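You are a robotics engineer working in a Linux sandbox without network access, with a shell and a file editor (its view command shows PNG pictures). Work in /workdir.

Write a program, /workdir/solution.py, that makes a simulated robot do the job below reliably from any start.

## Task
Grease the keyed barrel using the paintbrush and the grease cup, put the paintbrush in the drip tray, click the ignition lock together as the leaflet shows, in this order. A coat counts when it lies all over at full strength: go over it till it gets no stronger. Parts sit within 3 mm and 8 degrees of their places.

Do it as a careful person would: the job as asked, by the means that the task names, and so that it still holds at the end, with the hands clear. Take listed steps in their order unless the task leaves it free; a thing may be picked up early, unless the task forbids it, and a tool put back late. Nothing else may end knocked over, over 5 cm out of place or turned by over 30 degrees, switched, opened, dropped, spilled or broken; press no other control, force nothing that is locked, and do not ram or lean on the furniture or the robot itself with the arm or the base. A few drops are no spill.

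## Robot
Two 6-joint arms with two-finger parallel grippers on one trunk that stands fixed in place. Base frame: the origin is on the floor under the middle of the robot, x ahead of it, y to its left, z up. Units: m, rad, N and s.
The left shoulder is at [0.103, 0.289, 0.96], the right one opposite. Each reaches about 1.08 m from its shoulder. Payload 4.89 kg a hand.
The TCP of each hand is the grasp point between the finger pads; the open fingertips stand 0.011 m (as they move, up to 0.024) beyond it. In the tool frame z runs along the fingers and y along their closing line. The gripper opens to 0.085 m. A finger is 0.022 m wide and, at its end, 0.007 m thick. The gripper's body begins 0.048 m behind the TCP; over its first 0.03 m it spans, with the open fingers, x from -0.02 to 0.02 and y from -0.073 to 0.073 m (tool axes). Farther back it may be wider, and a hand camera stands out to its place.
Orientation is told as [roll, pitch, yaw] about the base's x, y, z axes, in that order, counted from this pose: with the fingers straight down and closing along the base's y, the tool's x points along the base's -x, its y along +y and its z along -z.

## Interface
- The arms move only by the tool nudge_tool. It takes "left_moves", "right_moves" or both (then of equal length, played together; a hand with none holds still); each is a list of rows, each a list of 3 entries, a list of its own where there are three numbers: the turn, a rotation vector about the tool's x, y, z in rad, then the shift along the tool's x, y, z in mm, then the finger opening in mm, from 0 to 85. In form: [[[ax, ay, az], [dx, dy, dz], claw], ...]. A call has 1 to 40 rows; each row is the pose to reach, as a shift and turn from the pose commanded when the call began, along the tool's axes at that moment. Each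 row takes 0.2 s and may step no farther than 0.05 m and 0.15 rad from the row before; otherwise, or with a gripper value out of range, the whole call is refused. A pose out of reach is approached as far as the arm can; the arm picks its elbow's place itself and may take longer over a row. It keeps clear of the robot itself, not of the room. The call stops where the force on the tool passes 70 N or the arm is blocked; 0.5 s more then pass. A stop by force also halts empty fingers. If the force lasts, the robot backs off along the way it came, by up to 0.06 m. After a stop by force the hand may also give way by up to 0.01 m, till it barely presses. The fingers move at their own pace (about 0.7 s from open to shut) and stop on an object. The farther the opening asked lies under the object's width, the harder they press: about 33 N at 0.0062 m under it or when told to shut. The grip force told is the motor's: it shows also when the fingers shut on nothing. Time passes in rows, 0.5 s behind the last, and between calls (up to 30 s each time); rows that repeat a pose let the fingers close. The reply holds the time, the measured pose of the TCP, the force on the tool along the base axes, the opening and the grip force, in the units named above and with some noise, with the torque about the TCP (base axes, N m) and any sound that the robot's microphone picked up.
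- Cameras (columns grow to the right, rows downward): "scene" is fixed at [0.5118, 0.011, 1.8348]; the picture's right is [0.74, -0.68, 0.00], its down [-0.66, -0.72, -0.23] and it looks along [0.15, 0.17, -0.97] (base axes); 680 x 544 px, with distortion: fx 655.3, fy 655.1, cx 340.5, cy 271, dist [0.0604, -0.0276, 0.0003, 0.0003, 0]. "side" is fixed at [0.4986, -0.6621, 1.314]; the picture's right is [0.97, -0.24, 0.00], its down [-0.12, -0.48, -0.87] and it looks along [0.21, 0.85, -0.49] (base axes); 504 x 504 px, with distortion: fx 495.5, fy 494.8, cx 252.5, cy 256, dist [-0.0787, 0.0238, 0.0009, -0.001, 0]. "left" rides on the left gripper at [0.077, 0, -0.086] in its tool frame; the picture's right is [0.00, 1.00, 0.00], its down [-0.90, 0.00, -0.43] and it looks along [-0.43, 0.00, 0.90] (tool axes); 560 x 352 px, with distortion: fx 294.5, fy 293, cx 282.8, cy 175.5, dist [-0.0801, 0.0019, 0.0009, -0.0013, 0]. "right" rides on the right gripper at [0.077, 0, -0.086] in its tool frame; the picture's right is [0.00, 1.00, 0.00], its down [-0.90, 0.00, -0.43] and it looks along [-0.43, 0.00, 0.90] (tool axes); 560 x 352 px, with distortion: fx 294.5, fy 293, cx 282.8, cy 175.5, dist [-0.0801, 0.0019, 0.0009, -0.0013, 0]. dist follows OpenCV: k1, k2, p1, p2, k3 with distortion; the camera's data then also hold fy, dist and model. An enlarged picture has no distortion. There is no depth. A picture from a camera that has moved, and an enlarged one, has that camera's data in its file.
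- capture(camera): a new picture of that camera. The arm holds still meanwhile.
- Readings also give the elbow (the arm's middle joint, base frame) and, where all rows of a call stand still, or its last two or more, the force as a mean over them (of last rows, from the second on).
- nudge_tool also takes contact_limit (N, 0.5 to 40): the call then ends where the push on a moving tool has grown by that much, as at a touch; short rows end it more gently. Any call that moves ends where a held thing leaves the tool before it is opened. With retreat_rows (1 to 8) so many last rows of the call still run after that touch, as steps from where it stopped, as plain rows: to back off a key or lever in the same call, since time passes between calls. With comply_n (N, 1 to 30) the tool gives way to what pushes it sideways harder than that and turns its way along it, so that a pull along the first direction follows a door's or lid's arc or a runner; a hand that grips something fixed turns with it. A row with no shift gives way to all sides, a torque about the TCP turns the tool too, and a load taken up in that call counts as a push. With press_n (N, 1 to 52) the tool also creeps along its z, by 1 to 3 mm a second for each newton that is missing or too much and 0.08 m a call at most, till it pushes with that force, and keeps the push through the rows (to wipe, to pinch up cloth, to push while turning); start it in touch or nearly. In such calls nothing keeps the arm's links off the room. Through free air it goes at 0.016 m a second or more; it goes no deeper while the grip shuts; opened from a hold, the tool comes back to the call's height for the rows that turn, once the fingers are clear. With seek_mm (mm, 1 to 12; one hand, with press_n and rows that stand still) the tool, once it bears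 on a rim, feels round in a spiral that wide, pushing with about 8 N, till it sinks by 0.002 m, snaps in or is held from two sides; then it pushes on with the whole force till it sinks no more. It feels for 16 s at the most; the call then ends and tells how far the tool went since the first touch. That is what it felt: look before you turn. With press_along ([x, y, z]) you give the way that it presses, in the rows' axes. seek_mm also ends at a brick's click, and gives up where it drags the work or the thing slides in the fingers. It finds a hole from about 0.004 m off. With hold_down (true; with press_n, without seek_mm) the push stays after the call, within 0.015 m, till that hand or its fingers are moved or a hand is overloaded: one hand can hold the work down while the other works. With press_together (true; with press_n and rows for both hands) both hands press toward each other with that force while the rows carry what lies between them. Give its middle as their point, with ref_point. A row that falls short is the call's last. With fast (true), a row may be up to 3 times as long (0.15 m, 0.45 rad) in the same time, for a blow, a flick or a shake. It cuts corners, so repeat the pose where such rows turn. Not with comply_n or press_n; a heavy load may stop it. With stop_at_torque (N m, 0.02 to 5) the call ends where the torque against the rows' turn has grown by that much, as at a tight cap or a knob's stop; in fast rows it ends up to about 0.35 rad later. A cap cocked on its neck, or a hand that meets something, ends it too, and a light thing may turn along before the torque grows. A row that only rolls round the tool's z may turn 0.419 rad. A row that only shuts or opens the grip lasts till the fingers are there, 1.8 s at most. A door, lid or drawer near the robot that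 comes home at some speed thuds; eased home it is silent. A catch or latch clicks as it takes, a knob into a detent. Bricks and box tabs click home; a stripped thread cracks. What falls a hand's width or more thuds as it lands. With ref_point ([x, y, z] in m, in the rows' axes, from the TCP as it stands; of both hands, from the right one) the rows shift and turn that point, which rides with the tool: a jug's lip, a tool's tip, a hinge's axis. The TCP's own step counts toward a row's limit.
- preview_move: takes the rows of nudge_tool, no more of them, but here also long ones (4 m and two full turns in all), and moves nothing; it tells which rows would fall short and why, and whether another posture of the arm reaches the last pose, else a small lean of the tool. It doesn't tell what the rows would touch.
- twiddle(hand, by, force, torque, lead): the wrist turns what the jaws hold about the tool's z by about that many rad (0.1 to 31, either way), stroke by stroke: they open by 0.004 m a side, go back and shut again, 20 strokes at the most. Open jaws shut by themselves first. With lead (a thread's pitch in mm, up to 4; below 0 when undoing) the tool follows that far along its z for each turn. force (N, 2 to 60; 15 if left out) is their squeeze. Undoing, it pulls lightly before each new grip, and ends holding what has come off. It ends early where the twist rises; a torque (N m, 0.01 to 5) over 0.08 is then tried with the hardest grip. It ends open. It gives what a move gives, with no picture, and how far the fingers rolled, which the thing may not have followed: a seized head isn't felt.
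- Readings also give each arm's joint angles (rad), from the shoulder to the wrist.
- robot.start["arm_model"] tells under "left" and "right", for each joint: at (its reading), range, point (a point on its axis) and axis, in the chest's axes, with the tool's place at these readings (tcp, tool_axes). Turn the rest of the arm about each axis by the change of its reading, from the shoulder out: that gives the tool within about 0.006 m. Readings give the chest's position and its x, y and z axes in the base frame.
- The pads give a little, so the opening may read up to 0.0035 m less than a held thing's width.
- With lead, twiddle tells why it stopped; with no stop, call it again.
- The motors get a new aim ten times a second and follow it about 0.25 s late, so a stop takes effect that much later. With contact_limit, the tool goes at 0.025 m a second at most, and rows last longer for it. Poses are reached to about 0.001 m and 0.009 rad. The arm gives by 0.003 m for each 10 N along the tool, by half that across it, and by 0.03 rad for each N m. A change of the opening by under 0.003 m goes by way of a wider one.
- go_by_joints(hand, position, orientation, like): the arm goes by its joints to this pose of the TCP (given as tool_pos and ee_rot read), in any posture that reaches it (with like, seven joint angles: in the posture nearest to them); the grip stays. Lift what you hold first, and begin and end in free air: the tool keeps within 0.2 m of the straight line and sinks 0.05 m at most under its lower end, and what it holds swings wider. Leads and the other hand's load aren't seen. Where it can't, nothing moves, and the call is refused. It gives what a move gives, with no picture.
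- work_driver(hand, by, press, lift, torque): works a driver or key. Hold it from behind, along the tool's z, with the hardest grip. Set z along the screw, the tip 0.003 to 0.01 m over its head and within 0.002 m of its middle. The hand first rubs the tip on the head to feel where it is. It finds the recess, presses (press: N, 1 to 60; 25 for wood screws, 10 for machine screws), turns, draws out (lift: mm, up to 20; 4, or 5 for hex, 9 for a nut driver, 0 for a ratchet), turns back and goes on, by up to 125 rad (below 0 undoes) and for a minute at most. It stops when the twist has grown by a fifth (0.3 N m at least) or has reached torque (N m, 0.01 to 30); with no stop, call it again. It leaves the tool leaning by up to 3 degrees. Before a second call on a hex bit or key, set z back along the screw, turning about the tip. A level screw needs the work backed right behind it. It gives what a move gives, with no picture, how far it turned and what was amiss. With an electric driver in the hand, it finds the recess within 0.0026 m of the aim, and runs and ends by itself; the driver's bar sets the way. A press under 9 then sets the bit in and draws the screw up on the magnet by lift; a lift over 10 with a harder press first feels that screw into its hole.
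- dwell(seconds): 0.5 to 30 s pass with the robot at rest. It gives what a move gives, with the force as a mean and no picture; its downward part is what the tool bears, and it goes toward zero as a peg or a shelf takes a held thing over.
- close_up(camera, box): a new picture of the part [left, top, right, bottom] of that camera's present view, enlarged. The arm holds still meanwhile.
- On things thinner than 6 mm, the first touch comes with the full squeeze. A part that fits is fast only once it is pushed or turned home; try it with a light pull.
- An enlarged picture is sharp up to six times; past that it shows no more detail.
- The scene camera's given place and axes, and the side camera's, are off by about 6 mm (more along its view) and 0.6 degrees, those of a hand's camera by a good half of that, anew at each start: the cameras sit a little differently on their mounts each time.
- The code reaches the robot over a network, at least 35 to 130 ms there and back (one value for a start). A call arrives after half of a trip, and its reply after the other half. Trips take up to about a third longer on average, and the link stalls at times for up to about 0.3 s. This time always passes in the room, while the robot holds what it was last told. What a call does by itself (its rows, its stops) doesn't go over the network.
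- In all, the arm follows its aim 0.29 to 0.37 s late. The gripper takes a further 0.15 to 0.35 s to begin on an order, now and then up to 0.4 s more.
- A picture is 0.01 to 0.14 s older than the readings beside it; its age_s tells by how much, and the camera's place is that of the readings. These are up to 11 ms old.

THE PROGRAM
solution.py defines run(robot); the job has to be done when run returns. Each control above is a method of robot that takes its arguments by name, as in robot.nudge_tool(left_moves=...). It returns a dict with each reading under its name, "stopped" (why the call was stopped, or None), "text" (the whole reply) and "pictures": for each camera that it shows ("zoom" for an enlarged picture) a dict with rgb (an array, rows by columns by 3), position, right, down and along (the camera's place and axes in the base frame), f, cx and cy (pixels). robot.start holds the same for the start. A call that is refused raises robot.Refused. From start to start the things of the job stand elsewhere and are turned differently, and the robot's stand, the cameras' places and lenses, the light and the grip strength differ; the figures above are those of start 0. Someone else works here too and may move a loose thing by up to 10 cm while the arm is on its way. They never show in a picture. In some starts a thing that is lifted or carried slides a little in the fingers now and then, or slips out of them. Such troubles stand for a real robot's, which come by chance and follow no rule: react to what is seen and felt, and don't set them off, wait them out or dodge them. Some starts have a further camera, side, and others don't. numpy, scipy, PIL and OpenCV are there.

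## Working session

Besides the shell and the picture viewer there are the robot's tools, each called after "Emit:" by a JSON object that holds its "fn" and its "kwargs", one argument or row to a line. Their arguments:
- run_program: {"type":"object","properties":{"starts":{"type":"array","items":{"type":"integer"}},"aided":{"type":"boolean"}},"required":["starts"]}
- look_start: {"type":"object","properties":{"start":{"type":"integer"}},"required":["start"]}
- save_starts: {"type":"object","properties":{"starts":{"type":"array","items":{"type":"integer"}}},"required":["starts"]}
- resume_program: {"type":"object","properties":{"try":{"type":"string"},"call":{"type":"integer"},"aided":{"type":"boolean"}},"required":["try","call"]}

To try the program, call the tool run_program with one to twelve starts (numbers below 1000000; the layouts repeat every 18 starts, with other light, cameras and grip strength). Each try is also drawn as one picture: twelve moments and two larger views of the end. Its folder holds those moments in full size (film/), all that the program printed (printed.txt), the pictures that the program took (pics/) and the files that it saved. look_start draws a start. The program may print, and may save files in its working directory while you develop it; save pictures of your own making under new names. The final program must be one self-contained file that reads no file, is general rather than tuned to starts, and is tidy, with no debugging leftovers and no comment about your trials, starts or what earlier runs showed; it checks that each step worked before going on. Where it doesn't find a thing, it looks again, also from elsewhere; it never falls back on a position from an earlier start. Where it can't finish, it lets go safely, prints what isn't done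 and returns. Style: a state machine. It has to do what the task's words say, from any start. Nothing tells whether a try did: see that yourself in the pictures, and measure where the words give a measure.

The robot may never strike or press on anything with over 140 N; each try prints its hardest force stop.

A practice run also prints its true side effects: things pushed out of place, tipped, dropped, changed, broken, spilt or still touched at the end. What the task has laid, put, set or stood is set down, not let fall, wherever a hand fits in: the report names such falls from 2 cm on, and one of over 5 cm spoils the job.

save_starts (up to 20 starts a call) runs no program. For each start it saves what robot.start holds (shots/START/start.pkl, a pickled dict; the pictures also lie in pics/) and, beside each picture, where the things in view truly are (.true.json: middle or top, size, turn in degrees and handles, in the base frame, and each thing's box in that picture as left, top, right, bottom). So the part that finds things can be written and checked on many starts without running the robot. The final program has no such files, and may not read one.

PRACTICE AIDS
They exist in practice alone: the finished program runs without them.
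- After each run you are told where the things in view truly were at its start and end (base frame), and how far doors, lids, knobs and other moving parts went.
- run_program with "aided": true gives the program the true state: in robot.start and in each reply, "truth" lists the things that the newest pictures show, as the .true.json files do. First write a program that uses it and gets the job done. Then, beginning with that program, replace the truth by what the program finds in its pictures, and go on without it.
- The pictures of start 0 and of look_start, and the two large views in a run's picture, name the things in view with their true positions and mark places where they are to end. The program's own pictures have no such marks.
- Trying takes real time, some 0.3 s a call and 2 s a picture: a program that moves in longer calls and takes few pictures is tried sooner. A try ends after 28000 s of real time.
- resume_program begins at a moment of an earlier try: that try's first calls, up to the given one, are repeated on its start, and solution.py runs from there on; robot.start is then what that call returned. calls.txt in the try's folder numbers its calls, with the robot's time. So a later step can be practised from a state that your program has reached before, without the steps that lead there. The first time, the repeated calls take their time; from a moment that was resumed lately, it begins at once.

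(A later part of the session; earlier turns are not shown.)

```bash
cd /workdir; cat src/50_bench.py src/55_plan.py src/60_pilot.py
```

```text
# ---------------------------------------------------------------- the bench

WORK_AREA = np.array([[-215.0, -255.0], [195.0, 420.0]])
FAR = 12.0


def gaps(points, obstacles, far=FAR):
    """The least distance, up to far, from the points to each obstacle."""
    found, columns = [], np.vstack([np.transpose(points), np.ones(len(points))])
    for shape, pose in obstacles:
        local = inverse(pose)[:3] @ columns
        near = local[:, (np.abs(local - shape.middle[:, None]) < (shape.high - shape.middle + far)[:, None]).all(axis=0)]
        found.append(min(far, shape.distance(near.T).min()) if near.size else far)
    return np.array(found or [far])


def tilt_of(pose):
    return angle_between(pose[:3, 2], UP)


class Bench:
    """What is known about the bench and the things on it."""

    def __init__(self):
        self.nest = None
        self.parts = lock_parts()
        self.barrel = self.parts[-1]
        self.cup, self.tray, self.brush = grease_kit()
        self.things = [self.cup, self.tray, self.brush, *self.parts]
        self.fitted = []

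    def at(self, x, y, z=0.0):
        return carry(self.nest, (x, y, z))

    def grid(self, low, high, pitch):
        return np.array([self.at(x, y) for x in np.arange(low[0], high[0], pitch)
                         for y in np.arange(low[1], high[1], pitch)])

    def fixtures(self):
        return [(shape, self.nest) for shape in (TABLE, *FIXTURES)]

    def loose(self, *without):
        return [thing for thing in self.things if thing.pose is not None and thing not in without]

    def obstacles(self, *without):
        keep_out = [(BACKDROP, self.nest @ BACKDROP_AT), (NEXT_STATION, self.nest)]
        return self.fixtures() + keep_out + [(thing.shape, thing.pose) for thing in self.loose(*without)]

    def screens(self, point, *without):
        """What stands near enough to the point to hide something there."""
        return [(thing.shape, thing.pose) for thing in self.loose(self.tray, *without)
                if norm(thing.middle - point) < thing.shape.radius + 45]

    def rested(self, thing, pose, way):
        """The pose moved along the upward way till the thing just lies on what is under it."""
        supports = self.fixtures() + [(t.shape, t.pose) for t in (self.tray,) if t.pose is not None and t is not thing]
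        pose = shifted(pose, 24 * way / way[2])
        for _ in range(8):
            pose = shifted(pose, -way * gaps(carry(pose, thing.points), supports).min())
        return pose

    def oddness(self, thing, pose):
        """How far the thing would sink into something at this pose, or float over everything."""
        others = [(other.shape, other.pose) for other in self.loose(thing, *self.clashes(thing, pose))]
        return abs(gaps(carry(pose, thing.points), self.fixtures() + others).min())

    def clashes(self, thing, pose):
        """The other things that are believed to be just where the thing would be at this pose."""
        middle = carry(pose, thing.shape.middle)
        return [other for other in self.loose(thing, self.tray, *self.fitted) if norm(other.middle - middle) < 12
                or thing.shape.distance(carry(inverse(pose), [other.middle]))[0] < 0]

    def bench_tint(self, view, nest):
        bare = carry(nest, [(x, y, 0) for x in (-98, -92, -86) for y in range(-200, 400, 4)])
        return np.median(tint(view.colours(bare[view.shows(bare)])), axis=0)

    def mask(self, view, thing):
        """How far each pixel counts in a search for the thing: not beyond the work area, and little on other things."""
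        (x0, y0), (x1, y1) = WORK_AREA
        areas = [([self.at(x0, y0), self.at(x1, y0), self.at(x1, y1), self.at(x0, y1)], 1.0),
                 ([self.at(85, 300), self.at(x1, 300), self.at(x1, y1), self.at(85, y1)], 0.3)]
        areas += [(carry(other.pose, other.points), 0.3) for other in self.loose(thing, self.tray)]
        mask = np.zeros(view.rgb.shape[:2], np.float32)
        for points, value in areas:
            cv2.fillConvexPoly(mask, cv2.convexHull(view.project(points).astype(np.int32)), value)
        return mask

    def likeness(self, view, thing):
        """How like the thing's colour each pixel is."""
        tints = tint(cv2.GaussianBlur(view.rgb, (0, 0), 1)) - self.bench_tint(view, self.nest)
        off = (tints - thing.colour) / thing.spread
        return (self.mask(view, thing) / (1 + np.sum(off ** 2, axis=2) ** 2)).astype(np.float32)

    def scan(self, view, thing, tilts):
        """Where the thing may be in a view of the whole work area, the likeliest first."""
        shape, likeness, tried = thing.shape, self.likeness(view, thing), []
        size = np.ptp(WORK_AREA, axis=0)
        cell = size / ((3, 4) if shape.high[2] < 60 and shape.radius < 100 else (1, 1))
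        for attitude in thing.attitudes(tilts, 90 * DEG, 7 if shape.radius > 100 else 10):
            lift = 4 - ((shape.body - shape.middle) @ attitude[2]).min()
            for x, y in itertools.product(*(np.arange(*span) for span in zip(WORK_AREA[0] + cell / 2, WORK_AREA[1], cell))):
                guess = thing.placed(self.at(x, y, lift), attitude)
                tried.append(view.search(shape, guess, max(cell) / 2, 2.0, likeness))
        spots = []
        for pose, _ in sorted(tried, key=lambda entry: -entry[1]):
            near = sum(norm(carry(pose, shape.middle) - carry(spot, shape.middle)) < 20 for spot in spots)
            if near < 2 and len(spots) < 10:
                spots.append(pose)
        found = []
        for pose in spots:
            pose = self.rested(thing, pose, unit(view.eye - carry(pose, shape.middle)))
            prior = stiffness(4, 0.2 if thing in self.parts else 0.003, 0.2, height=1)
            pose = fit(shape, pose, [view], prior, shape.pitch * np.array([3, 2.3, 1.5, 1]))
            found.append(view.search(shape, pose, 0, likeness=likeness))
        return [pose for pose, score in sorted(found, key=lambda entry: -entry[1]) if score > 0.04]

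    def free_spots(self, thing, count=2):
        """Flat places, well apart, where the thing can stand clear of the others and of the nest."""
        places = [(other, other.last_seen if other.pose is None else other.pose) for other in self.things]
        others = np.vstack([carry(pose, other.points[::4]) for other, pose in places
                            if other is not thing and pose is not None])

        def merit(point):
            room = min(np.linalg.norm((others - point)[:, :2], axis=1).min(), norm(point - self.at(0, 0)) - 35)
            return min(room, 85) - 0.08 * norm(point - self.at(-50, 120))

        chosen = []
        rim = np.array([min(thing.shape.radius + 4, 34) * level(angle) for angle in ANY_YAW[::3]] + [np.zeros(3)])
        for point in sorted(self.grid((-155, 40), (70, 330), 15), key=merit, reverse=True):
            if len(chosen) < count and all(norm(point - other) > 55 for other in chosen):
                heights = [10 - gaps([place + 10 * UP], self.fixtures()).min() for place in point + rim]
                if np.ptp(heights) < 0.5:
                    chosen.append(point + heights[0] * UP)
        return chosen

    def twist(self, part):
        """By how much a part is turned from the way that the leaflet shows."""
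        yaw = bearing(self.nest[:3, :3].T @ part.pose[:3, 0])
        return (yaw + part.period / 2) % part.period - part.period / 2 if part.period else 0.0

    def seated(self, part, depth=1.8):
        """Whether a part is in its place, turned rightly, and down to within this depth."""
        if part.pose is None:
            return False
        off = part.pose[:3, 3] - self.at(0, 0, part.seat)
        upright = tilt_of(part.pose) < 6 * DEG and abs(self.twist(part)) < 7 * DEG
        return upright and norm(off[:2]) < 2.6 and -2 < off[2] < depth

    def under_brush(self, part):
        if self.brush.pose is None or part is self.brush:
            return False
        risen = np.vstack([carry(part.pose, part.points) + height * UP for height in range(8, 50, 8)])
        return gaps(risen, [(BRUSH, self.brush.pose)]).min() < 0

    def holds(self, part):
        return part in self.fitted and self.seated(part)

    def brush_in_tray(self):
        if self.brush.pose is None or self.tray.pose is None:
            return False
        local = carry(inverse(self.tray.pose) @ self.brush.pose, [(0, 0, 0), (0, 0, BRUSH.high[2])])
        return bool(np.all(np.abs(local) < (27, 148, 14)))

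# ---------------------------------------------------------------- planning grasps

HOVER = 42.0        # the hand waits this far above its grasp
MOST_LEAN = 66 * DEG
LEANS = DEG * np.array([0, 7, -7, 15, -15] + [sign * a for a in range(25, 125, 10) for sign in (1, -1)])


@dataclass
class Stance:
    """A hand's pose on a grip, in the thing's frame and before its yaw about the thing's axis."""
    grip: Grip
    lean: float
    pose: np.ndarray
    cost: float


@dataclass
class Plan:
    arm: Arm
    grip: Grip
    grasp: np.ndarray   # the hand's pose at the thing
    goal: np.ndarray    # the thing's pose when it is put down
    cost: float


def stances(grips, leans, depths=(2, 4, 6.5, 10)):
    """The stances in which the pads cover enough of the grip, the firmest first."""
    found = []
    for grip, lean, share, depth in itertools.product(grips, leans, (0.2, 0.5, 0.8), depths):
        axes = FINGERS_DOWN @ turn([0, lean, 0])
        tips = UP * (grip.low + share * (grip.high - grip.low)) + depth * axes[:, 2]
        on_pad = (np.outer(np.arange(grip.low + 0.25, grip.high, 0.5), UP) - tips) @ axes
        covered = 0.5 * np.sum((np.abs(on_pad[:, 0]) < 10) & (on_pad[:, 2] < -0.7))
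        if covered >= 4:
            cost = grip.cost + 0.8 * abs(math.sin(lean)) + max(0, 14 - covered) / 5 + max(0, 5 - depth) * abs(lean) / 4
            found.append(Stance(grip, lean, frame(tips - tip_length(grip.width) * axes[:, 2], axes), cost))
    return sorted(found, key=lambda stance: stance.cost)


@lru_cache(maxsize=None)
def hand_points(grip):
    """Points on a hand that is about to close on this grip."""
    shut = hand_shape(grip.width).samples[:, :3]
    return np.vstack([hand_shape(grip.span).samples[::2, :3], shut[shut[:, 2] > 18]])


def way_out(hand):
    """The steepest way up along the faces of the pads."""
    return unit(UP - hand[:3, 1] * hand[2, 1])


def arm_points(arm, hand, points):
    """Points of the hand and its load, and the sides of the wrist that face the bench and the leaflet."""
    joints = arm.joints(hand)
    return np.vstack([carry(hand, points), joints - 62 * UP, joints + 62 * unit((1, 0, -0.6))])


def strain(arm, hand, grip, obstacles):
    """How awkward a hand pose is to reach and how tight it is there; infinite if it will not do."""
    if -hand[2, 2] < math.cos(MOST_LEAN):
        return np.inf
    hover = shifted(hand, HOVER * way_out(hand))
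    spare, roll = min(arm.spare(hand), arm.spare(hover)), abs(arm.roll(hand))
    if spare < REACH_SPARE or roll > ROLL_RANGE - 10 * DEG:
        return np.inf
    points = arm_points(arm, hand, hand_points(grip))
    clear = gaps(points, obstacles)
    if clear.min() < 0.8 or any(gaps(points + up * way_out(hand), obstacles).min() < 0.8 for up in (14, 28, HOVER)):
        return np.inf
    return 3 * np.sum(np.maximum(0, 1 - clear / 6) ** 2) + max(0, 25 - spare) / 25 + 0.08 * roll + 1 + hand[2, 2]


def landing(arm, seat, grip, goals, obstacles):
    """The least awkward hand pose that brings a thing, seated so in the hand, to one of the goals."""
    best, unseat = (np.inf, None), inverse(seat)
    for cost, goal in goals:
        if cost < best[0] - 0.3:
            hand = goal @ unseat
            best = min(best, (cost + strain(arm, hand, grip, obstacles), hand), key=lambda entry: entry[0])
    return best


def plan_move(thing, goals, any_yaw, choices, arms, obstacles):
    """The best way to take the thing to one of the goals, which are pairs of cost and pose; or None.

    With any_yaw, the thing may arrive turned about its own axis.
    """
    best, loosest = None, np.inf
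    for stance in choices:
        if stance.cost > loosest:
            break
        grip, landings = stance.grip, {}
        for arm, yaw in itertools.product(arms, grip.yaws_on(thing.pose)):
            hold, key = frame(R=spin(yaw)) @ stance.pose, (arm, None if any_yaw else yaw)
            grasp = thing.pose @ hold
            if stance.cost + landings.get(key, [0])[0] >= (best.cost if best else np.inf):
                continue
            cost = stance.cost + strain(arm, grasp, grip, obstacles)
            if cost == np.inf or thing.shape.distance(carry(hold, hand_shape(grip.width + 4).samples[:, :3])).min() < 1:
                continue
            if key not in landings:
                landings[key] = landing(arm, inverse(stance.pose if any_yaw else hold), grip, goals, obstacles)
            cost += landings[key][0]
            if cost < (best.cost if best else np.inf):
                best = Plan(arm, grip, grasp, landings[key][1] @ inverse(hold), cost)
                loosest = min(loosest, cost - 0.2, stance.cost + max(0.8, cost / 3))
    return best


class Planner:
    """Chooses the goals for a thing and finds the grasp that takes it there."""

    def __init__(self, rig, bench):
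        self.rig, self.bench = rig, bench

    @property
    def idle(self):
        return [arm for arm in self.rig.arms if arm.load is None]

    def seat_goals(self, part):
        yaws = np.arange(0, 359 * DEG, part.period) if part.period else ANY_YAW
        return [(0.0, self.bench.nest @ frame(part.seat * UP, spin(yaw))) for yaw in yaws]

    def spot_goals(self, part, attitudes):
        """The free places with each of the attitudes, which are pairs of cost and turn."""
        return [(0.3 * rank + cost, frame(spot - (part.points @ attitude[2]).min() * UP, attitude))
                for rank, spot in enumerate(self.bench.free_spots(part)) for cost, attitude in attitudes]

    def standing_goals(self, part):
        """Upright on a free place; a round part is squat, and rights itself from a slant."""
        slants = (0,) if part.period else (0, 22 * DEG, -22 * DEG)
        return self.spot_goals(part, [(2 * abs(slant), spin(yaw) @ turn([0, slant, 0]))
                                      for slant in slants for yaw in ANY_YAW[::3]])

    def lying_goals(self, part):
        """On its side with its top towards the robot, from where a hand can stand it up."""
        axis = part.pose[:3, 2]
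        headings = [bearing(axis)] if abs(axis[2]) < 0.7 else bearing(part.pose[:3, 0]) + ANY_YAW[::6]
        return self.spot_goals(part, [
            (abs(off), spin(np.pi + off - heading) @ swing(axis, level(heading)) @ part.pose[:3, :3])
            for heading in headings for off in (0, 35 * DEG, -35 * DEG)])

    def brush_goals(self, pose, lifts):
        """The brush over a pose, rolled any way and lifted a little, as the fingers need room under it."""
        return [(0.2 * lift, shifted(pose, lift * UP) @ frame(R=spin(yaw))) for lift in lifts for yaw in ANY_YAW]

    def rest_goals(self):
        return self.brush_goals(self.bench.nest @ BRUSH_ON_REST, (0, 3, 6))

    def tray_goals(self):
        brush, floor = self.bench.brush, carry(self.bench.tray.pose, (0, 0, 8.4))
        poses = [brush.placed(floor, self.bench.tray.pose[:3, :3] @ turn([end, 0, 0])) for end in (LYING, -LYING)]
        return [goal for pose in poses for goal in self.brush_goals(pose, (3, 7, 10, 13, 16))]

    def to_seat(self, part, *without):
        goals = self.seat_goals(part)
        loose = [(other.shape, other.pose) for other in self.bench.loose(part, *self.bench.fitted, *without)]
        if gaps(carry(goals[0][1], part.points), loose).min() < 4:
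            return None
        return plan_move(part, goals, not part.period, stances(part.grips, LEANS[:7]), self.idle,
                         self.bench.obstacles(part, *without))

    def to_spot(self, part, *without):
        """To a free place, upright if that can be done at once and else on its side."""
        choices, obstacles = stances(part.grips, LEANS), self.bench.obstacles(part, *without)
        plan = plan_move(part, self.standing_goals(part), True, choices, self.idle, obstacles)
        if plan is None and tilt_of(part.pose) > 50 * DEG:
            plan = plan_move(part, self.lying_goals(part), False, choices, self.idle, obstacles)
        return plan

    def to_hold(self, barrel, *without):
        """The barrel by the flats of its key, in line with the left hand."""
        return plan_move(barrel, self.standing_goals(barrel), True, stances([KEY_FLATS], LEANS[:1]), [self.rig.left],
                         self.bench.obstacles(barrel, *without))

    def to_paint(self, brush, *without):
        """The brush deep in the right hand, slanting forward like a pen."""
        return plan_move(brush, self.tray_goals(), True, stances([HANDLE], [60 * DEG], [9]), [self.rig.right],
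                         self.bench.obstacles(brush, *without))

    def to_rest(self, brush, *without):
        return self.lay_brush(self.rest_goals(), without)

    def to_tray(self, brush, *without):
        return self.lay_brush(self.tray_goals(), without)

    def lay_brush(self, goals, without):
        brush, choices = self.bench.brush, stances([HANDLE, HANDLE_MIDDLE], [LYING], (3.0, 6.5))
        return plan_move(brush, goals, True, choices, self.idle, self.bench.obstacles(brush, *without))

    def goal_for(self, arm, *choices):
        """The goal that suits what the hand holds, from the first of these lists that has one."""
        for goals in choices:
            hand = landing(arm, arm.load.seat, arm.load.grip, goals, self.bench.obstacles())[1]
            if hand is not None:
                return hand @ arm.load.seat
        raise Trouble(f"there is no room to put down the {arm.load.thing.name}")

    def in_the_way(self, thing, planner):
        """A loose thing near this one or near the nest without which the planner finds a way; or None."""
        def distance(other):
            near = gaps(carry(other.pose, other.points), [(thing.shape, thing.pose)], 90)[0]
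            return min(near, norm(other.middle - self.bench.at(0, 0)))

        others = [other for other in self.bench.loose(thing, *self.bench.fitted) if other.grips]
        others = sorted((other for other in others if distance(other) < 80), key=distance)
        for count in range(1, len(others) + 1):
            if planner(thing, *others[:count]):
                return others[count - 1]
        return None

    def clearing(self, thing, planner):
        """What to move first, and how, where the planner cannot take a thing as it lies."""
        brush = self.bench.brush
        moved = brush if self.bench.under_brush(thing) else self.in_the_way(thing, planner) or thing
        if moved is not brush:
            return moved, self.to_spot(moved)
        return brush, self.to_rest(brush) if thing is brush or self.bench.brush_in_tray() else self.to_tray(brush)

# ---------------------------------------------------------------- moving about

class Pilot:
    """Takes the hands from place to place over the things on the bench."""

    def __init__(self, rig, bench):
        self.rig, self.bench = rig, bench

    @staticmethod
    def outline(arm):
        """Points of the hand and of what it holds, in the tool's frame."""
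        load = arm.load
        hand = hand_shape(load.grip.width if load else arm.jaw).samples[::2, :3]
        return np.vstack([hand, carry(load.seat, load.thing.points)]) if load else hand

    def clearance(self, arm, poses):
        points, obstacles = self.outline(arm), self.bench.obstacles()
        return min(gaps(arm_points(arm, pose, points), obstacles).min() for pose in poses)

    def route(self, arm, goal):
        """Up, across and down to the goal, no higher than the things on the way make it."""
        points = self.outline(arm)

        def over(height, step):
            floor = self.bench.nest[2, 3] + height
            return [arm.drawn_in(shifted(pose, UP * max(0, floor - carry(pose, points)[:, 2].min())))
                    for pose in [arm.aim] + arm.steps([goal], step, step / 320)]

        heights = range(40 if arm.load else 80, 161, 20)
        way = over(max(heights, key=lambda h: min(self.clearance(arm, over(h, 25)), FAR - 1) - h / 100), 44)
        return [way[0], *way, way[-1], goal, goal]

    def spread(self, arm, jaw):
        """Has an empty hand open so far on its next move, and lifts it first if it has no room for that."""
        cramped = gaps(carry(arm.aim, hand_shape(jaw).samples[:, :3]), self.bench.obstacles()).min() < 6
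        if cramped and jaw > arm.jaw:
            arm.move(arm.drawn_in(shifted(arm.aim, 45 * UP)))
        arm.jaw = jaw

    def go(self, arm, goal, jaw=None):
        """Moves a hand to the goal, once the other one is out of the way."""
        if jaw is not None and arm.load is None:
            self.spread(arm, jaw)
        way, other = self.route(arm, goal), self.rig.other(arm)
        if min(arm.room(pose, other) for pose in way) < (0 if other.load else 25):
            self.make_way(other)
        arm.move(*way, step=49.0)

    def make_way(self, arm):
        """Takes an empty hand to its rest, and a loaded one low over the bench to its own side."""
        if arm.load:
            here, there = carry(arm.carried, arm.load.thing.shape.middle), self.bench.at(-110, 260 * arm.outward, 110)
            swung = spin(arm.heading(there) - arm.heading(here))
            goal = frame(there + swung @ (arm.aim[:3, 3] - here), swung @ arm.aim[:3, :3])
        else:
            self.spread(arm, WIDE)
            goal = arm.rest
        if norm(arm.aim[:3, 3] - goal[:3, 3]) > 10:
            arm.move(*self.route(arm, goal), step=49.0)
```

```bash
cd /workdir; cat src/65_eyes.py src/70_hands.py
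```

```text
# ---------------------------------------------------------------- finding things

DEPTH_BIAS = 0.8                # a calibration takes things for this much farther off than they are


class Eyes:
    """Finds the things with the scene camera and measures them with those of the hands."""

    def __init__(self, rig, bench, pilot):
        self.rig, self.bench, self.pilot = rig, bench, pilot

    def vantage(self, arm, point, yaw, lean=0.0, distance=210):
        """A hand pose for a view of the point from above; the hand leans as far as its reach needs."""
        for lean in np.arange(lean, MOST_LEAN, 4 * DEG):
            axes = hand_axes(arm.heading(point) + yaw * arm.outward, lean, bearing(point - arm.shoulder))
            hand = arm.camera.hand_pose(point, distance, axes)
            hand = shifted(hand, UP * max(0, self.bench.nest[2, 3] + 120 - hand[2, 3]))
            if arm.reaches(hand):
                return hand
        raise Trouble("a place to look at is out of reach")

    def vantages(self, arm, point, distance, screens):
        """Two hand poses, a quarter turn apart, from which little is hidden round the point."""
        around = point + 9 * np.array([level(angle) for angle in ANY_YAW[::3]])
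        pairs = [[self.vantage(arm, point, (yaw + more) * DEG, distance=distance) for more in (0, 90)]
                 for yaw in (-60, -25, -95, 10, -130, 40)]

        def merit(pair):
            seen = sum(in_sight(around, carry(hand @ arm.camera.mount, (0, 0, 0)), screens).mean() for hand in pair)
            return round(2 * seen) if self.pilot.clearance(arm, pair) > 8 else 0

        return max(pairs, key=merit)

    def peer(self, arm, hand, point, half):
        self.pilot.go(arm, hand, WIDE)
        return arm.camera.look(point, half)

    def nearer_arm(self, point):
        return min(self.rig.arms, key=lambda arm: (arm.load is not None, norm(arm.shoulder - point)))

    def find_station(self):
        """The nest's pose, roughly, from the whole scene picture."""
        middle, extent = np.array([750, 50, BENCH_HEIGHT]), np.array([480, 680, 0])
        ground = overhead([self.rig.scene.look(middle, np.inf)], middle - extent, middle + extent, middle[2] + 8, 0.7)
        tried = [ground.search(STATION, frame(middle, spin(yaw)), 330) for yaw in np.arange(-30, 31, 1.5) * DEG]
        self.bench.nest, score = max(tried, key=lambda entry: entry[1])
        if score < 0.12:
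            raise Trouble("the nest is not to be seen")

    def calibrate(self, arm):
        """Finds how the hand's camera sits on its mount, and returns the nest's pose as that hand sees it."""
        nest, views = self.bench.nest, []
        for yaw, lean in ((-65, 0), (0, 28), (65, 0)):
            point = carry(nest, (0, 0, 10))
            view = self.peer(arm, self.vantage(arm, point, yaw * DEG, lean * DEG), point, 62 if views else np.inf)
            if not views:
                nest = fit(NEST, view.search(STATION, nest, 45)[0], [view], stiffness(5, 0.003, 0.03))
                arm.camera.bench_tint = self.bench.bench_tint(view, nest)
                view = arm.camera.look(carry(nest, (0, 0, 10)), 62)
            views.append(view)
        mount, nest, score = calibrate(views, arm.camera.mount, nest)
        if score < 0.25:
            raise Trouble(f"the {arm.side} camera does not make out the nest")
        arm.camera.mount = shifted(mount, (0, 0, -DEPTH_BIAS))
        return shifted(nest, DEPTH_BIAS * UP)

    def overview(self):
        """The work area from straight above, brought into line with the nest."""
        for arm in self.rig.arms:
            self.pilot.make_way(arm)
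        nest = self.bench.nest
        tiles = [self.rig.scene.look(self.bench.at(x, y), 165) for x in (-110, 80) for y in (-190, 40, 270)]
        view = overhead(tiles, nest[:2, 3] - (260, 300), nest[:2, 3] + (260, 440), nest[2, 3] + 10, 1.5)
        seen = fit(STATION, view.search(STATION, nest, 40)[0], [view], stiffness(5, 0.0003, 0.03, 8),
                   (5, 4, 3, 2, 1.5, 1.5))
        view.pose = nest @ inverse(seen) @ view.pose
        return view

    def survey(self):
        """Sees that each loose thing is where it is believed to be, and seeks those that are not."""
        view = self.overview()
        for thing in self.bench.loose(*self.bench.fitted):
            if view.search(thing.shape, thing.pose, 3, likeness=self.bench.likeness(view, thing))[1] < thing.faintest:
                thing.lose()
        for thing in 3 * self.bench.things:
            if thing.pose is None:
                self.seek(thing, view)
        if len(self.bench.loose()) < len(self.bench.things):
            raise Trouble("two things cannot be told apart")

    def scan(self, view, thing, tilts, count):
        if thing is self.bench.barrel:
            band = view.blue_spot(self.bench.nest[2, 3] + 18, self.bench.mask(view, thing))
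            if band is not None:
                yield thing.placed(band, np.eye(3))
        yield from self.bench.scan(view, thing, tilts)[:count]

    def places(self, thing, overview):
        """Poses at which a lost thing may be: where it was, where the overview has its like, then from elsewhere."""
        if overview is None:
            yield thing.last_seen
            overview = self.overview()
        yield from self.scan(overview, thing, thing.usual, 4)
        if thing.last_seen is not None and thing in self.bench.parts:
            yield thing.last_seen
        yield from self.scan(overview, thing, thing.rare, 3)
        for y in (-170, 0, 170, 340):
            point = self.bench.at(-20, y)
            arm = self.nearer_arm(point)
            view = self.peer(arm, self.vantage(arm, point, 0.0, distance=380), point, np.inf)
            yield from self.scan(view, thing, thing.usual + thing.rare, 2)

    def seek(self, thing, overview=None):
        """Inspects place after place till it is sure of the thing, or has tried enough to trust the likeliest."""
        best, tried = None, []
        for guess in self.places(thing, overview):
            middle = carry(guess, thing.shape.middle)
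            if all(norm((middle - other)[:2]) > 12 for other in tried):
                tried.append(middle)
                seen = self.inspect(thing, guess)
                if seen.score > (best.score if best else 0.83 * thing.sure):
                    best = seen
                if best and (best.score > thing.sure or len(tried) > 5):
                    break
        if best is None:
            raise Trouble(f"the {thing.name} is not to be found")
        for other in self.bench.clashes(thing, best.pose):
            other.lose()
        thing.pose, thing.score = best.pose, best.score

    def inspect(self, thing, guess):
        """A sighting of the thing near a guessed pose, from two close views."""
        point = carry(guess, thing.shape.middle)
        arm, screens = self.nearer_arm(point), self.bench.screens(point, thing)
        views = [self.peer(arm, hand, point, min(thing.shape.radius + 16, 130))
                 for hand in self.vantages(arm, point, 210 if thing in self.bench.parts else 300, screens)]
        return self.identify(thing, guess, views, screens, arm.camera.bench_tint)

    def identify(self, thing, guess, views, screens, bench_tint):
        """The thing's likeliest pose in the views; it scores less if it is odd, and 0 if it is something else."""
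        shape, point = thing.shape, carry(guess, thing.shape.middle)
        prior = stiffness(4, thing.wobble, 0.25, min(4, 75 * thing.wobble))

        def sighting(pose):
            return Sighting(shape, pose, views, screens, 0.04 * max(0, self.bench.oddness(thing, pose) - 2.5))

        def sightings(attitudes, middle=point, radius=max(16, 0.6 * min(shape.radius, 45))):
            guesses = [thing.placed(middle, attitude) for attitude in attitudes]
            return [sighting(pose) for pose in candidates(shape, guesses, views, radius, prior, screens)]

        def on_its_side():
            attitudes, bands = thing.attitudes((LYING,), 45 * DEG, 4.5), [view.blue_spot(point[2]) for view in views]
            if thing is self.bench.barrel and all(band is not None for band in bands):
                return sightings(attitudes, meeting(views, bands, point), 5)
            return sightings(attitudes)

        def likeliest():
            return thing.right_way_round(max(found, key=lambda seen: seen.evidence).pose, views)

        def in_doubt():
            return max(seen.score for seen in found) < thing.sure + 0.05

        if thing in self.bench.parts:
            found = sightings(thing.attitudes((UPRIGHT, 25 * DEG), 30 * DEG, 9))
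            found += sightings(thing.attitudes((INVERTED,), 30 * DEG, 9))
            found += on_its_side() if in_doubt() else []
        else:
            found = [sighting(fit(shape, thing.right_way_round(guess, views), views, prior, screens=screens))]
        if thing.grips and in_doubt():
            pose = likeliest()
            found += sightings(thing.variants(pose), carry(pose, shape.middle))
        seen = sighting(polish(thing, [likeliest()], views, prior, screens).pose)
        inside = carry(seen.pose, shape.body)
        colours = np.vstack([tint(view.colours(inside))[view.sees(inside, screens)] for view in views])
        alike = len(colours) and norm((np.median(colours, axis=0) - bench_tint - thing.colour) / thing.spread) < 2.2
        if not alike or any(other.score > seen.score for other in self.bench.clashes(thing, seen.pose)):
            seen.score = 0.0
        return seen

    def screens(self, point, *without):
        """The hands and the things that may hide something near the point."""
        hands = [(hand_shape(round(arm.opening)), arm.pose) for arm in self.rig.arms
                 if norm(arm.pose[:3, 3] - point) < 320]
        held = [(arm.load.thing.shape, arm.carried) for arm in self.rig.arms
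                if arm.load and arm.load.thing not in without]
        return hands + held + self.bench.screens(point, *without)

    def refine(self, thing, views, prior, radius=5, least=0.3):
        """Fits a thing that should be about where it is believed to be; it is lost if it is not."""
        screens = self.screens(thing.middle, thing) + [(NEST, self.bench.nest)]
        slid = views[0].search(thing.shape, thing.pose, radius, screens=screens)[0]
        seen = polish(thing, [thing.pose, slid], views, prior, screens)
        if seen.score < least:
            thing.lose()
            raise Trouble(f"the {thing.name} is no longer where it was")
        thing.pose = seen.pose

    def confirm(self, arm, thing, radius=5, least=0.3):
        """A look at a thing from the hand that is over it."""
        view = arm.camera.look(thing.middle, thing.shape.radius + radius)
        self.refine(thing, [view], stiffness(2, 0.01, 0.05, 0.3), radius, least)

    def watch(self, arm, point):
        """Brings the other hand's camera, if it is idle and has room, to where it sees the point from the side."""
        helper = self.rig.other(arm)
        for distance, side in itertools.product((270, 320, 380), (75, 60, 90, 45, 105, 30, 15)):
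            towards = -side * DEG * helper.outward
            hand = helper.camera.hand_pose(point, distance, hand_axes(towards, 35 * DEG, towards))
            free = helper.load is None and helper.reaches(hand) and helper.room(hand, arm) > 25
            if free and self.pilot.clearance(helper, [hand]) > 8:
                self.pilot.go(helper, hand, WIDE)
                return

    def views(self, point, half):
        """Close views of the point from the hands that face it."""
        return [arm.camera.look(point, half) for arm in self.rig.arms if arm.camera.faces(point)]

    def weigh_up(self, arm, views, radius=5):
        """Measures how the load sits in the hand, even if it has slid and swung; tells whether it was seen."""
        thing, guess, hand = arm.load.thing, arm.carried, arm.pose
        screens = self.screens(carry(guess, thing.shape.middle), thing)

        def seen_near(guesses, reach):
            prior = grip_stiffness(hand, guess, arm.load.grip)
            return polish(thing, [guess, *candidates(thing.shape, guesses, views, reach, prior, screens)],
                          views, prior, screens)

        if not views:
            return False
        seen = seen_near([guess], radius)
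        if seen.score < 0.45:
            pads = hand @ frame(15 * UP)
            swung = [pads @ frame(R=turn([0, angle * DEG, 0])) @ inverse(pads) @ guess for angle in range(-72, 73, 4)]
            seen = max(seen, seen_near(swung, 20), key=lambda sighting: sighting.evidence)
        if seen.score > 0.3:
            arm.load.seat = inverse(hand) @ seen.pose
        return seen.score > 0.3

    def measure(self, arm, views, radius=5):
        if not self.weigh_up(arm, views, radius):
            raise Trouble(f"the {arm.load.thing.name} is not seen in the {arm.side} hand")

# ---------------------------------------------------------------- handling things

DOWN = 3.0      # a part that is this near its place has passed every rim


class Hands:
    """Picks things up, sets them down and fits the parts of the lock."""

    def __init__(self, rig, bench, pilot, eyes, planner):
        self.rig, self.bench, self.pilot, self.eyes, self.planner = rig, bench, pilot, eyes, planner

    def grip(self, thing, plan):
        arm, hold = plan.arm, inverse(thing.pose) @ plan.grasp
        self.pilot.go(arm, shifted(plan.grasp, HOVER * way_out(plan.grasp)), plan.grip.span)
        self.eyes.confirm(arm, thing, 0.3 * thing.shape.radius, 0.75 * thing.sure)
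        grasp = thing.pose @ hold
        if norm(grasp[:3, 3] - plan.grasp[:3, 3]) > 9:
            raise Trouble(f"the {thing.name} has moved")
        arm.move(shifted(grasp, HOVER * way_out(grasp)))
        if not arm.feel(grasp, 4, step=4.0) or norm(arm.pose[:3, 3] - grasp[:3, 3]) < 3:
            arm.settle(grasp)
            arm.set_jaw(0)
        if not -3.5 < arm.opening - plan.grip.width < 1.5:
            self.withdraw(arm, plan.grip)
            thing.lose()
            raise Trouble(f"the {arm.side} hand did not get hold of the {thing.name}")
        missed = carry(inverse(arm.pose), grasp[:3, 3]) * (1, 0, 1)
        arm.load, arm.clicked, thing.pose = Load(thing, shifted(inverse(hold), missed), plan.grip), False, None

    def pick(self, thing, plan):
        self.grip(thing, plan)
        self.rise(plan.arm)

    @staticmethod
    def rise(arm):
        arm.move(shifted(arm.aim, HOVER * way_out(arm.aim)), step=14.0)

    def withdraw(self, arm, grip):
        arm.set_jaw(grip.span)
        self.rise(arm)

    def let_go(self, arm):
        thing, grip = arm.load.thing, arm.load.grip
        thing.pose, thing.clicked, arm.load = arm.carried, thing.snaps and arm.clicked, None
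        self.withdraw(arm, grip)

    def hover(self, arm, goal):
        """Brings the load to just over its goal."""
        obstacles, points = self.bench.obstacles(), arm.load.thing.points
        lift = next((h for h in range(8, 70, 2) if gaps(carry(goal, points) + h * UP, obstacles).min() > 7.5), 70)
        hand = goal @ inverse(arm.load.seat)
        self.pilot.go(arm, shifted(hand, (lift + 12) * UP))
        if arm.feel(shifted(hand, lift * UP), 3, step=4.0):
            arm.move(shifted(arm.aim, 8 * UP))
        return lift

    def line_up(self, arm, goal, lift):
        """Puts the load straight over its goal, and returns the hand's pose at the goal."""
        hand = goal @ inverse(arm.load.seat)
        arm.move(shifted(hand, lift * UP), step=10.0)
        arm.settle(shifted(hand, lift * UP))
        return hand

    def put(self, arm, goal):
        """Sets the load down at the goal."""
        thing = arm.load.thing
        lift = self.hover(arm, goal)
        if thing in self.bench.parts:
            point = carry(arm.carried, thing.shape.middle)
            self.eyes.watch(arm, point)
            self.eyes.weigh_up(arm, self.eyes.views(point, thing.shape.radius + 10))
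        hand = self.line_up(arm, goal, lift)
        arm.feel(shifted(hand, -10 * UP), 1.5, step=1.0)
        self.let_go(arm)
        if thing in self.bench.parts:
            thing.lose()
            self.eyes.seek(thing)
        else:
            thing.pose = self.bench.rested(thing, goal, UP)

    def free(self, thing, planner):
        """The planner's way to take the thing; first it is stood up, or rid of its neighbours, if need be."""
        for _ in range(5):
            plan = None if self.bench.under_brush(thing) else planner(thing)
            if plan:
                return plan
            moved, plan = self.planner.clearing(thing, planner)
            if plan is None:
                break
            self.pick(moved, plan)
            self.put(plan.arm, plan.goal)
        raise Trouble(f"the {thing.name} cannot be taken where it lies")

    def take(self, thing, planner):
        plan = self.free(thing, planner)
        self.pick(thing, plan)
        return plan

    def empty(self):
        """Sets down what the hands hold: the brush on its rest, a part on a free place unless it has clicked home."""
        for arm in self.rig.arms:
            arm.send([arm.aim] * 3)
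            arm.ease()
        arm = self.rig.holder_of(self.bench.brush)
        if arm:
            self.put(arm, self.planner.goal_for(arm, self.planner.rest_goals(), self.planner.tray_goals()))
        for arm in self.rig.arms:
            if arm.load and arm.load.thing.snaps and arm.clicked:
                self.let_go(arm)
            elif arm.load:
                self.put(arm, self.planner.goal_for(arm, self.planner.standing_goals(arm.load.thing)))

    def lower(self, arm):
        """Lets go of the load on whatever lies under it."""
        if arm.load:
            arm.feel(shifted(arm.aim, (self.bench.nest[2, 3] - arm.aim[2, 3]) * UP), 3, step=4.0)
            self.let_go(arm)

    def aim_at_mate(self, arm, goal):
        """Measures the held part and the one that is to guide it; returns the goal set onto that."""
        part = arm.load.thing
        point = carry(arm.carried, (0, 0, 0))
        views = self.eyes.views(point, 40)
        self.eyes.measure(arm, views)
        if part.mate is None:
            nest = fit(NEST, self.bench.nest, views, stiffness(1, 0.001, 0.003, 0.3), FINE, self.eyes.screens(point))
            return nest @ inverse(self.bench.nest) @ goal
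        mate = self.bench.parts[part.mate]
        self.eyes.refine(mate, views, stiffness(1, 0.01, 0.03, 0.3), radius=0, least=0.18)
        return frame(np.r_[mate.pose[:2, 3], goal[2, 3]], spin(self.bench.twist(mate)) @ goal[:3, :3])

    def push_home(self, arm, goal, hand):
        """Lowers the held part into its place, pressing as far as need be; tells whether it got there."""
        part = arm.load.thing
        arm.feel(shifted(hand, -3 * UP), 3)
        for force, options in ((20 if part.snaps else 8, {}), (26 if part.snaps else 8, {"seek_mm": 3})):
            if arm.clicked or not part.snaps and arm.carried[2, 3] - goal[2, 3] < DOWN:
                return True
            arm.press(-UP, force, rows=8, **options)
            arm.ease()
            if not arm.clicked:
                self.eyes.measure(arm, self.eyes.views(carry(arm.carried, part.shape.middle), 40))
                if arm.carried[2, 3] - goal[2, 3] < DOWN:
                    return True
        return arm.clicked

    def insert(self, arm, goal):
        part = arm.load.thing
        lift = self.hover(arm, goal)
        self.eyes.watch(arm, carry(arm.carried, (0, 0, 0)))
        for _ in range(3):
            goal = self.aim_at_mate(arm, goal)
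            if self.push_home(arm, goal, self.line_up(arm, goal, lift - 4)):
                break
            arm.move(shifted(arm.aim, (goal[2, 3] + lift - arm.carried[2, 3]) * UP), step=5.0)
        else:
            raise Trouble(f"the {part.name} does not go into its place")
        self.let_go(arm)
        part.pose = goal
        self.eyes.refine(part, self.eyes.views(part.middle, 40), stiffness(2, 0.05, 0.08, 2))

    def thumb(self, part):
        """Presses on the top of a part that stands in its place but has not clicked."""
        arm = self.eyes.nearer_arm(part.middle)
        top = carry(part.pose, part.shape.high[2] * UP)
        hand = frame(top + tip_length(part.thumbs) * UP, hand_axes(arm.heading(top)))
        self.pilot.go(arm, shifted(hand, 12 * UP), part.thumbs)
        arm.clicked = False
        arm.feel(shifted(hand, -4 * UP), 3)
        arm.press(-UP, 32, rows=8)
        arm.ease()
        part.clicked = arm.clicked
        self.rise(arm)
        part.lose()
        self.eyes.seek(part)
```

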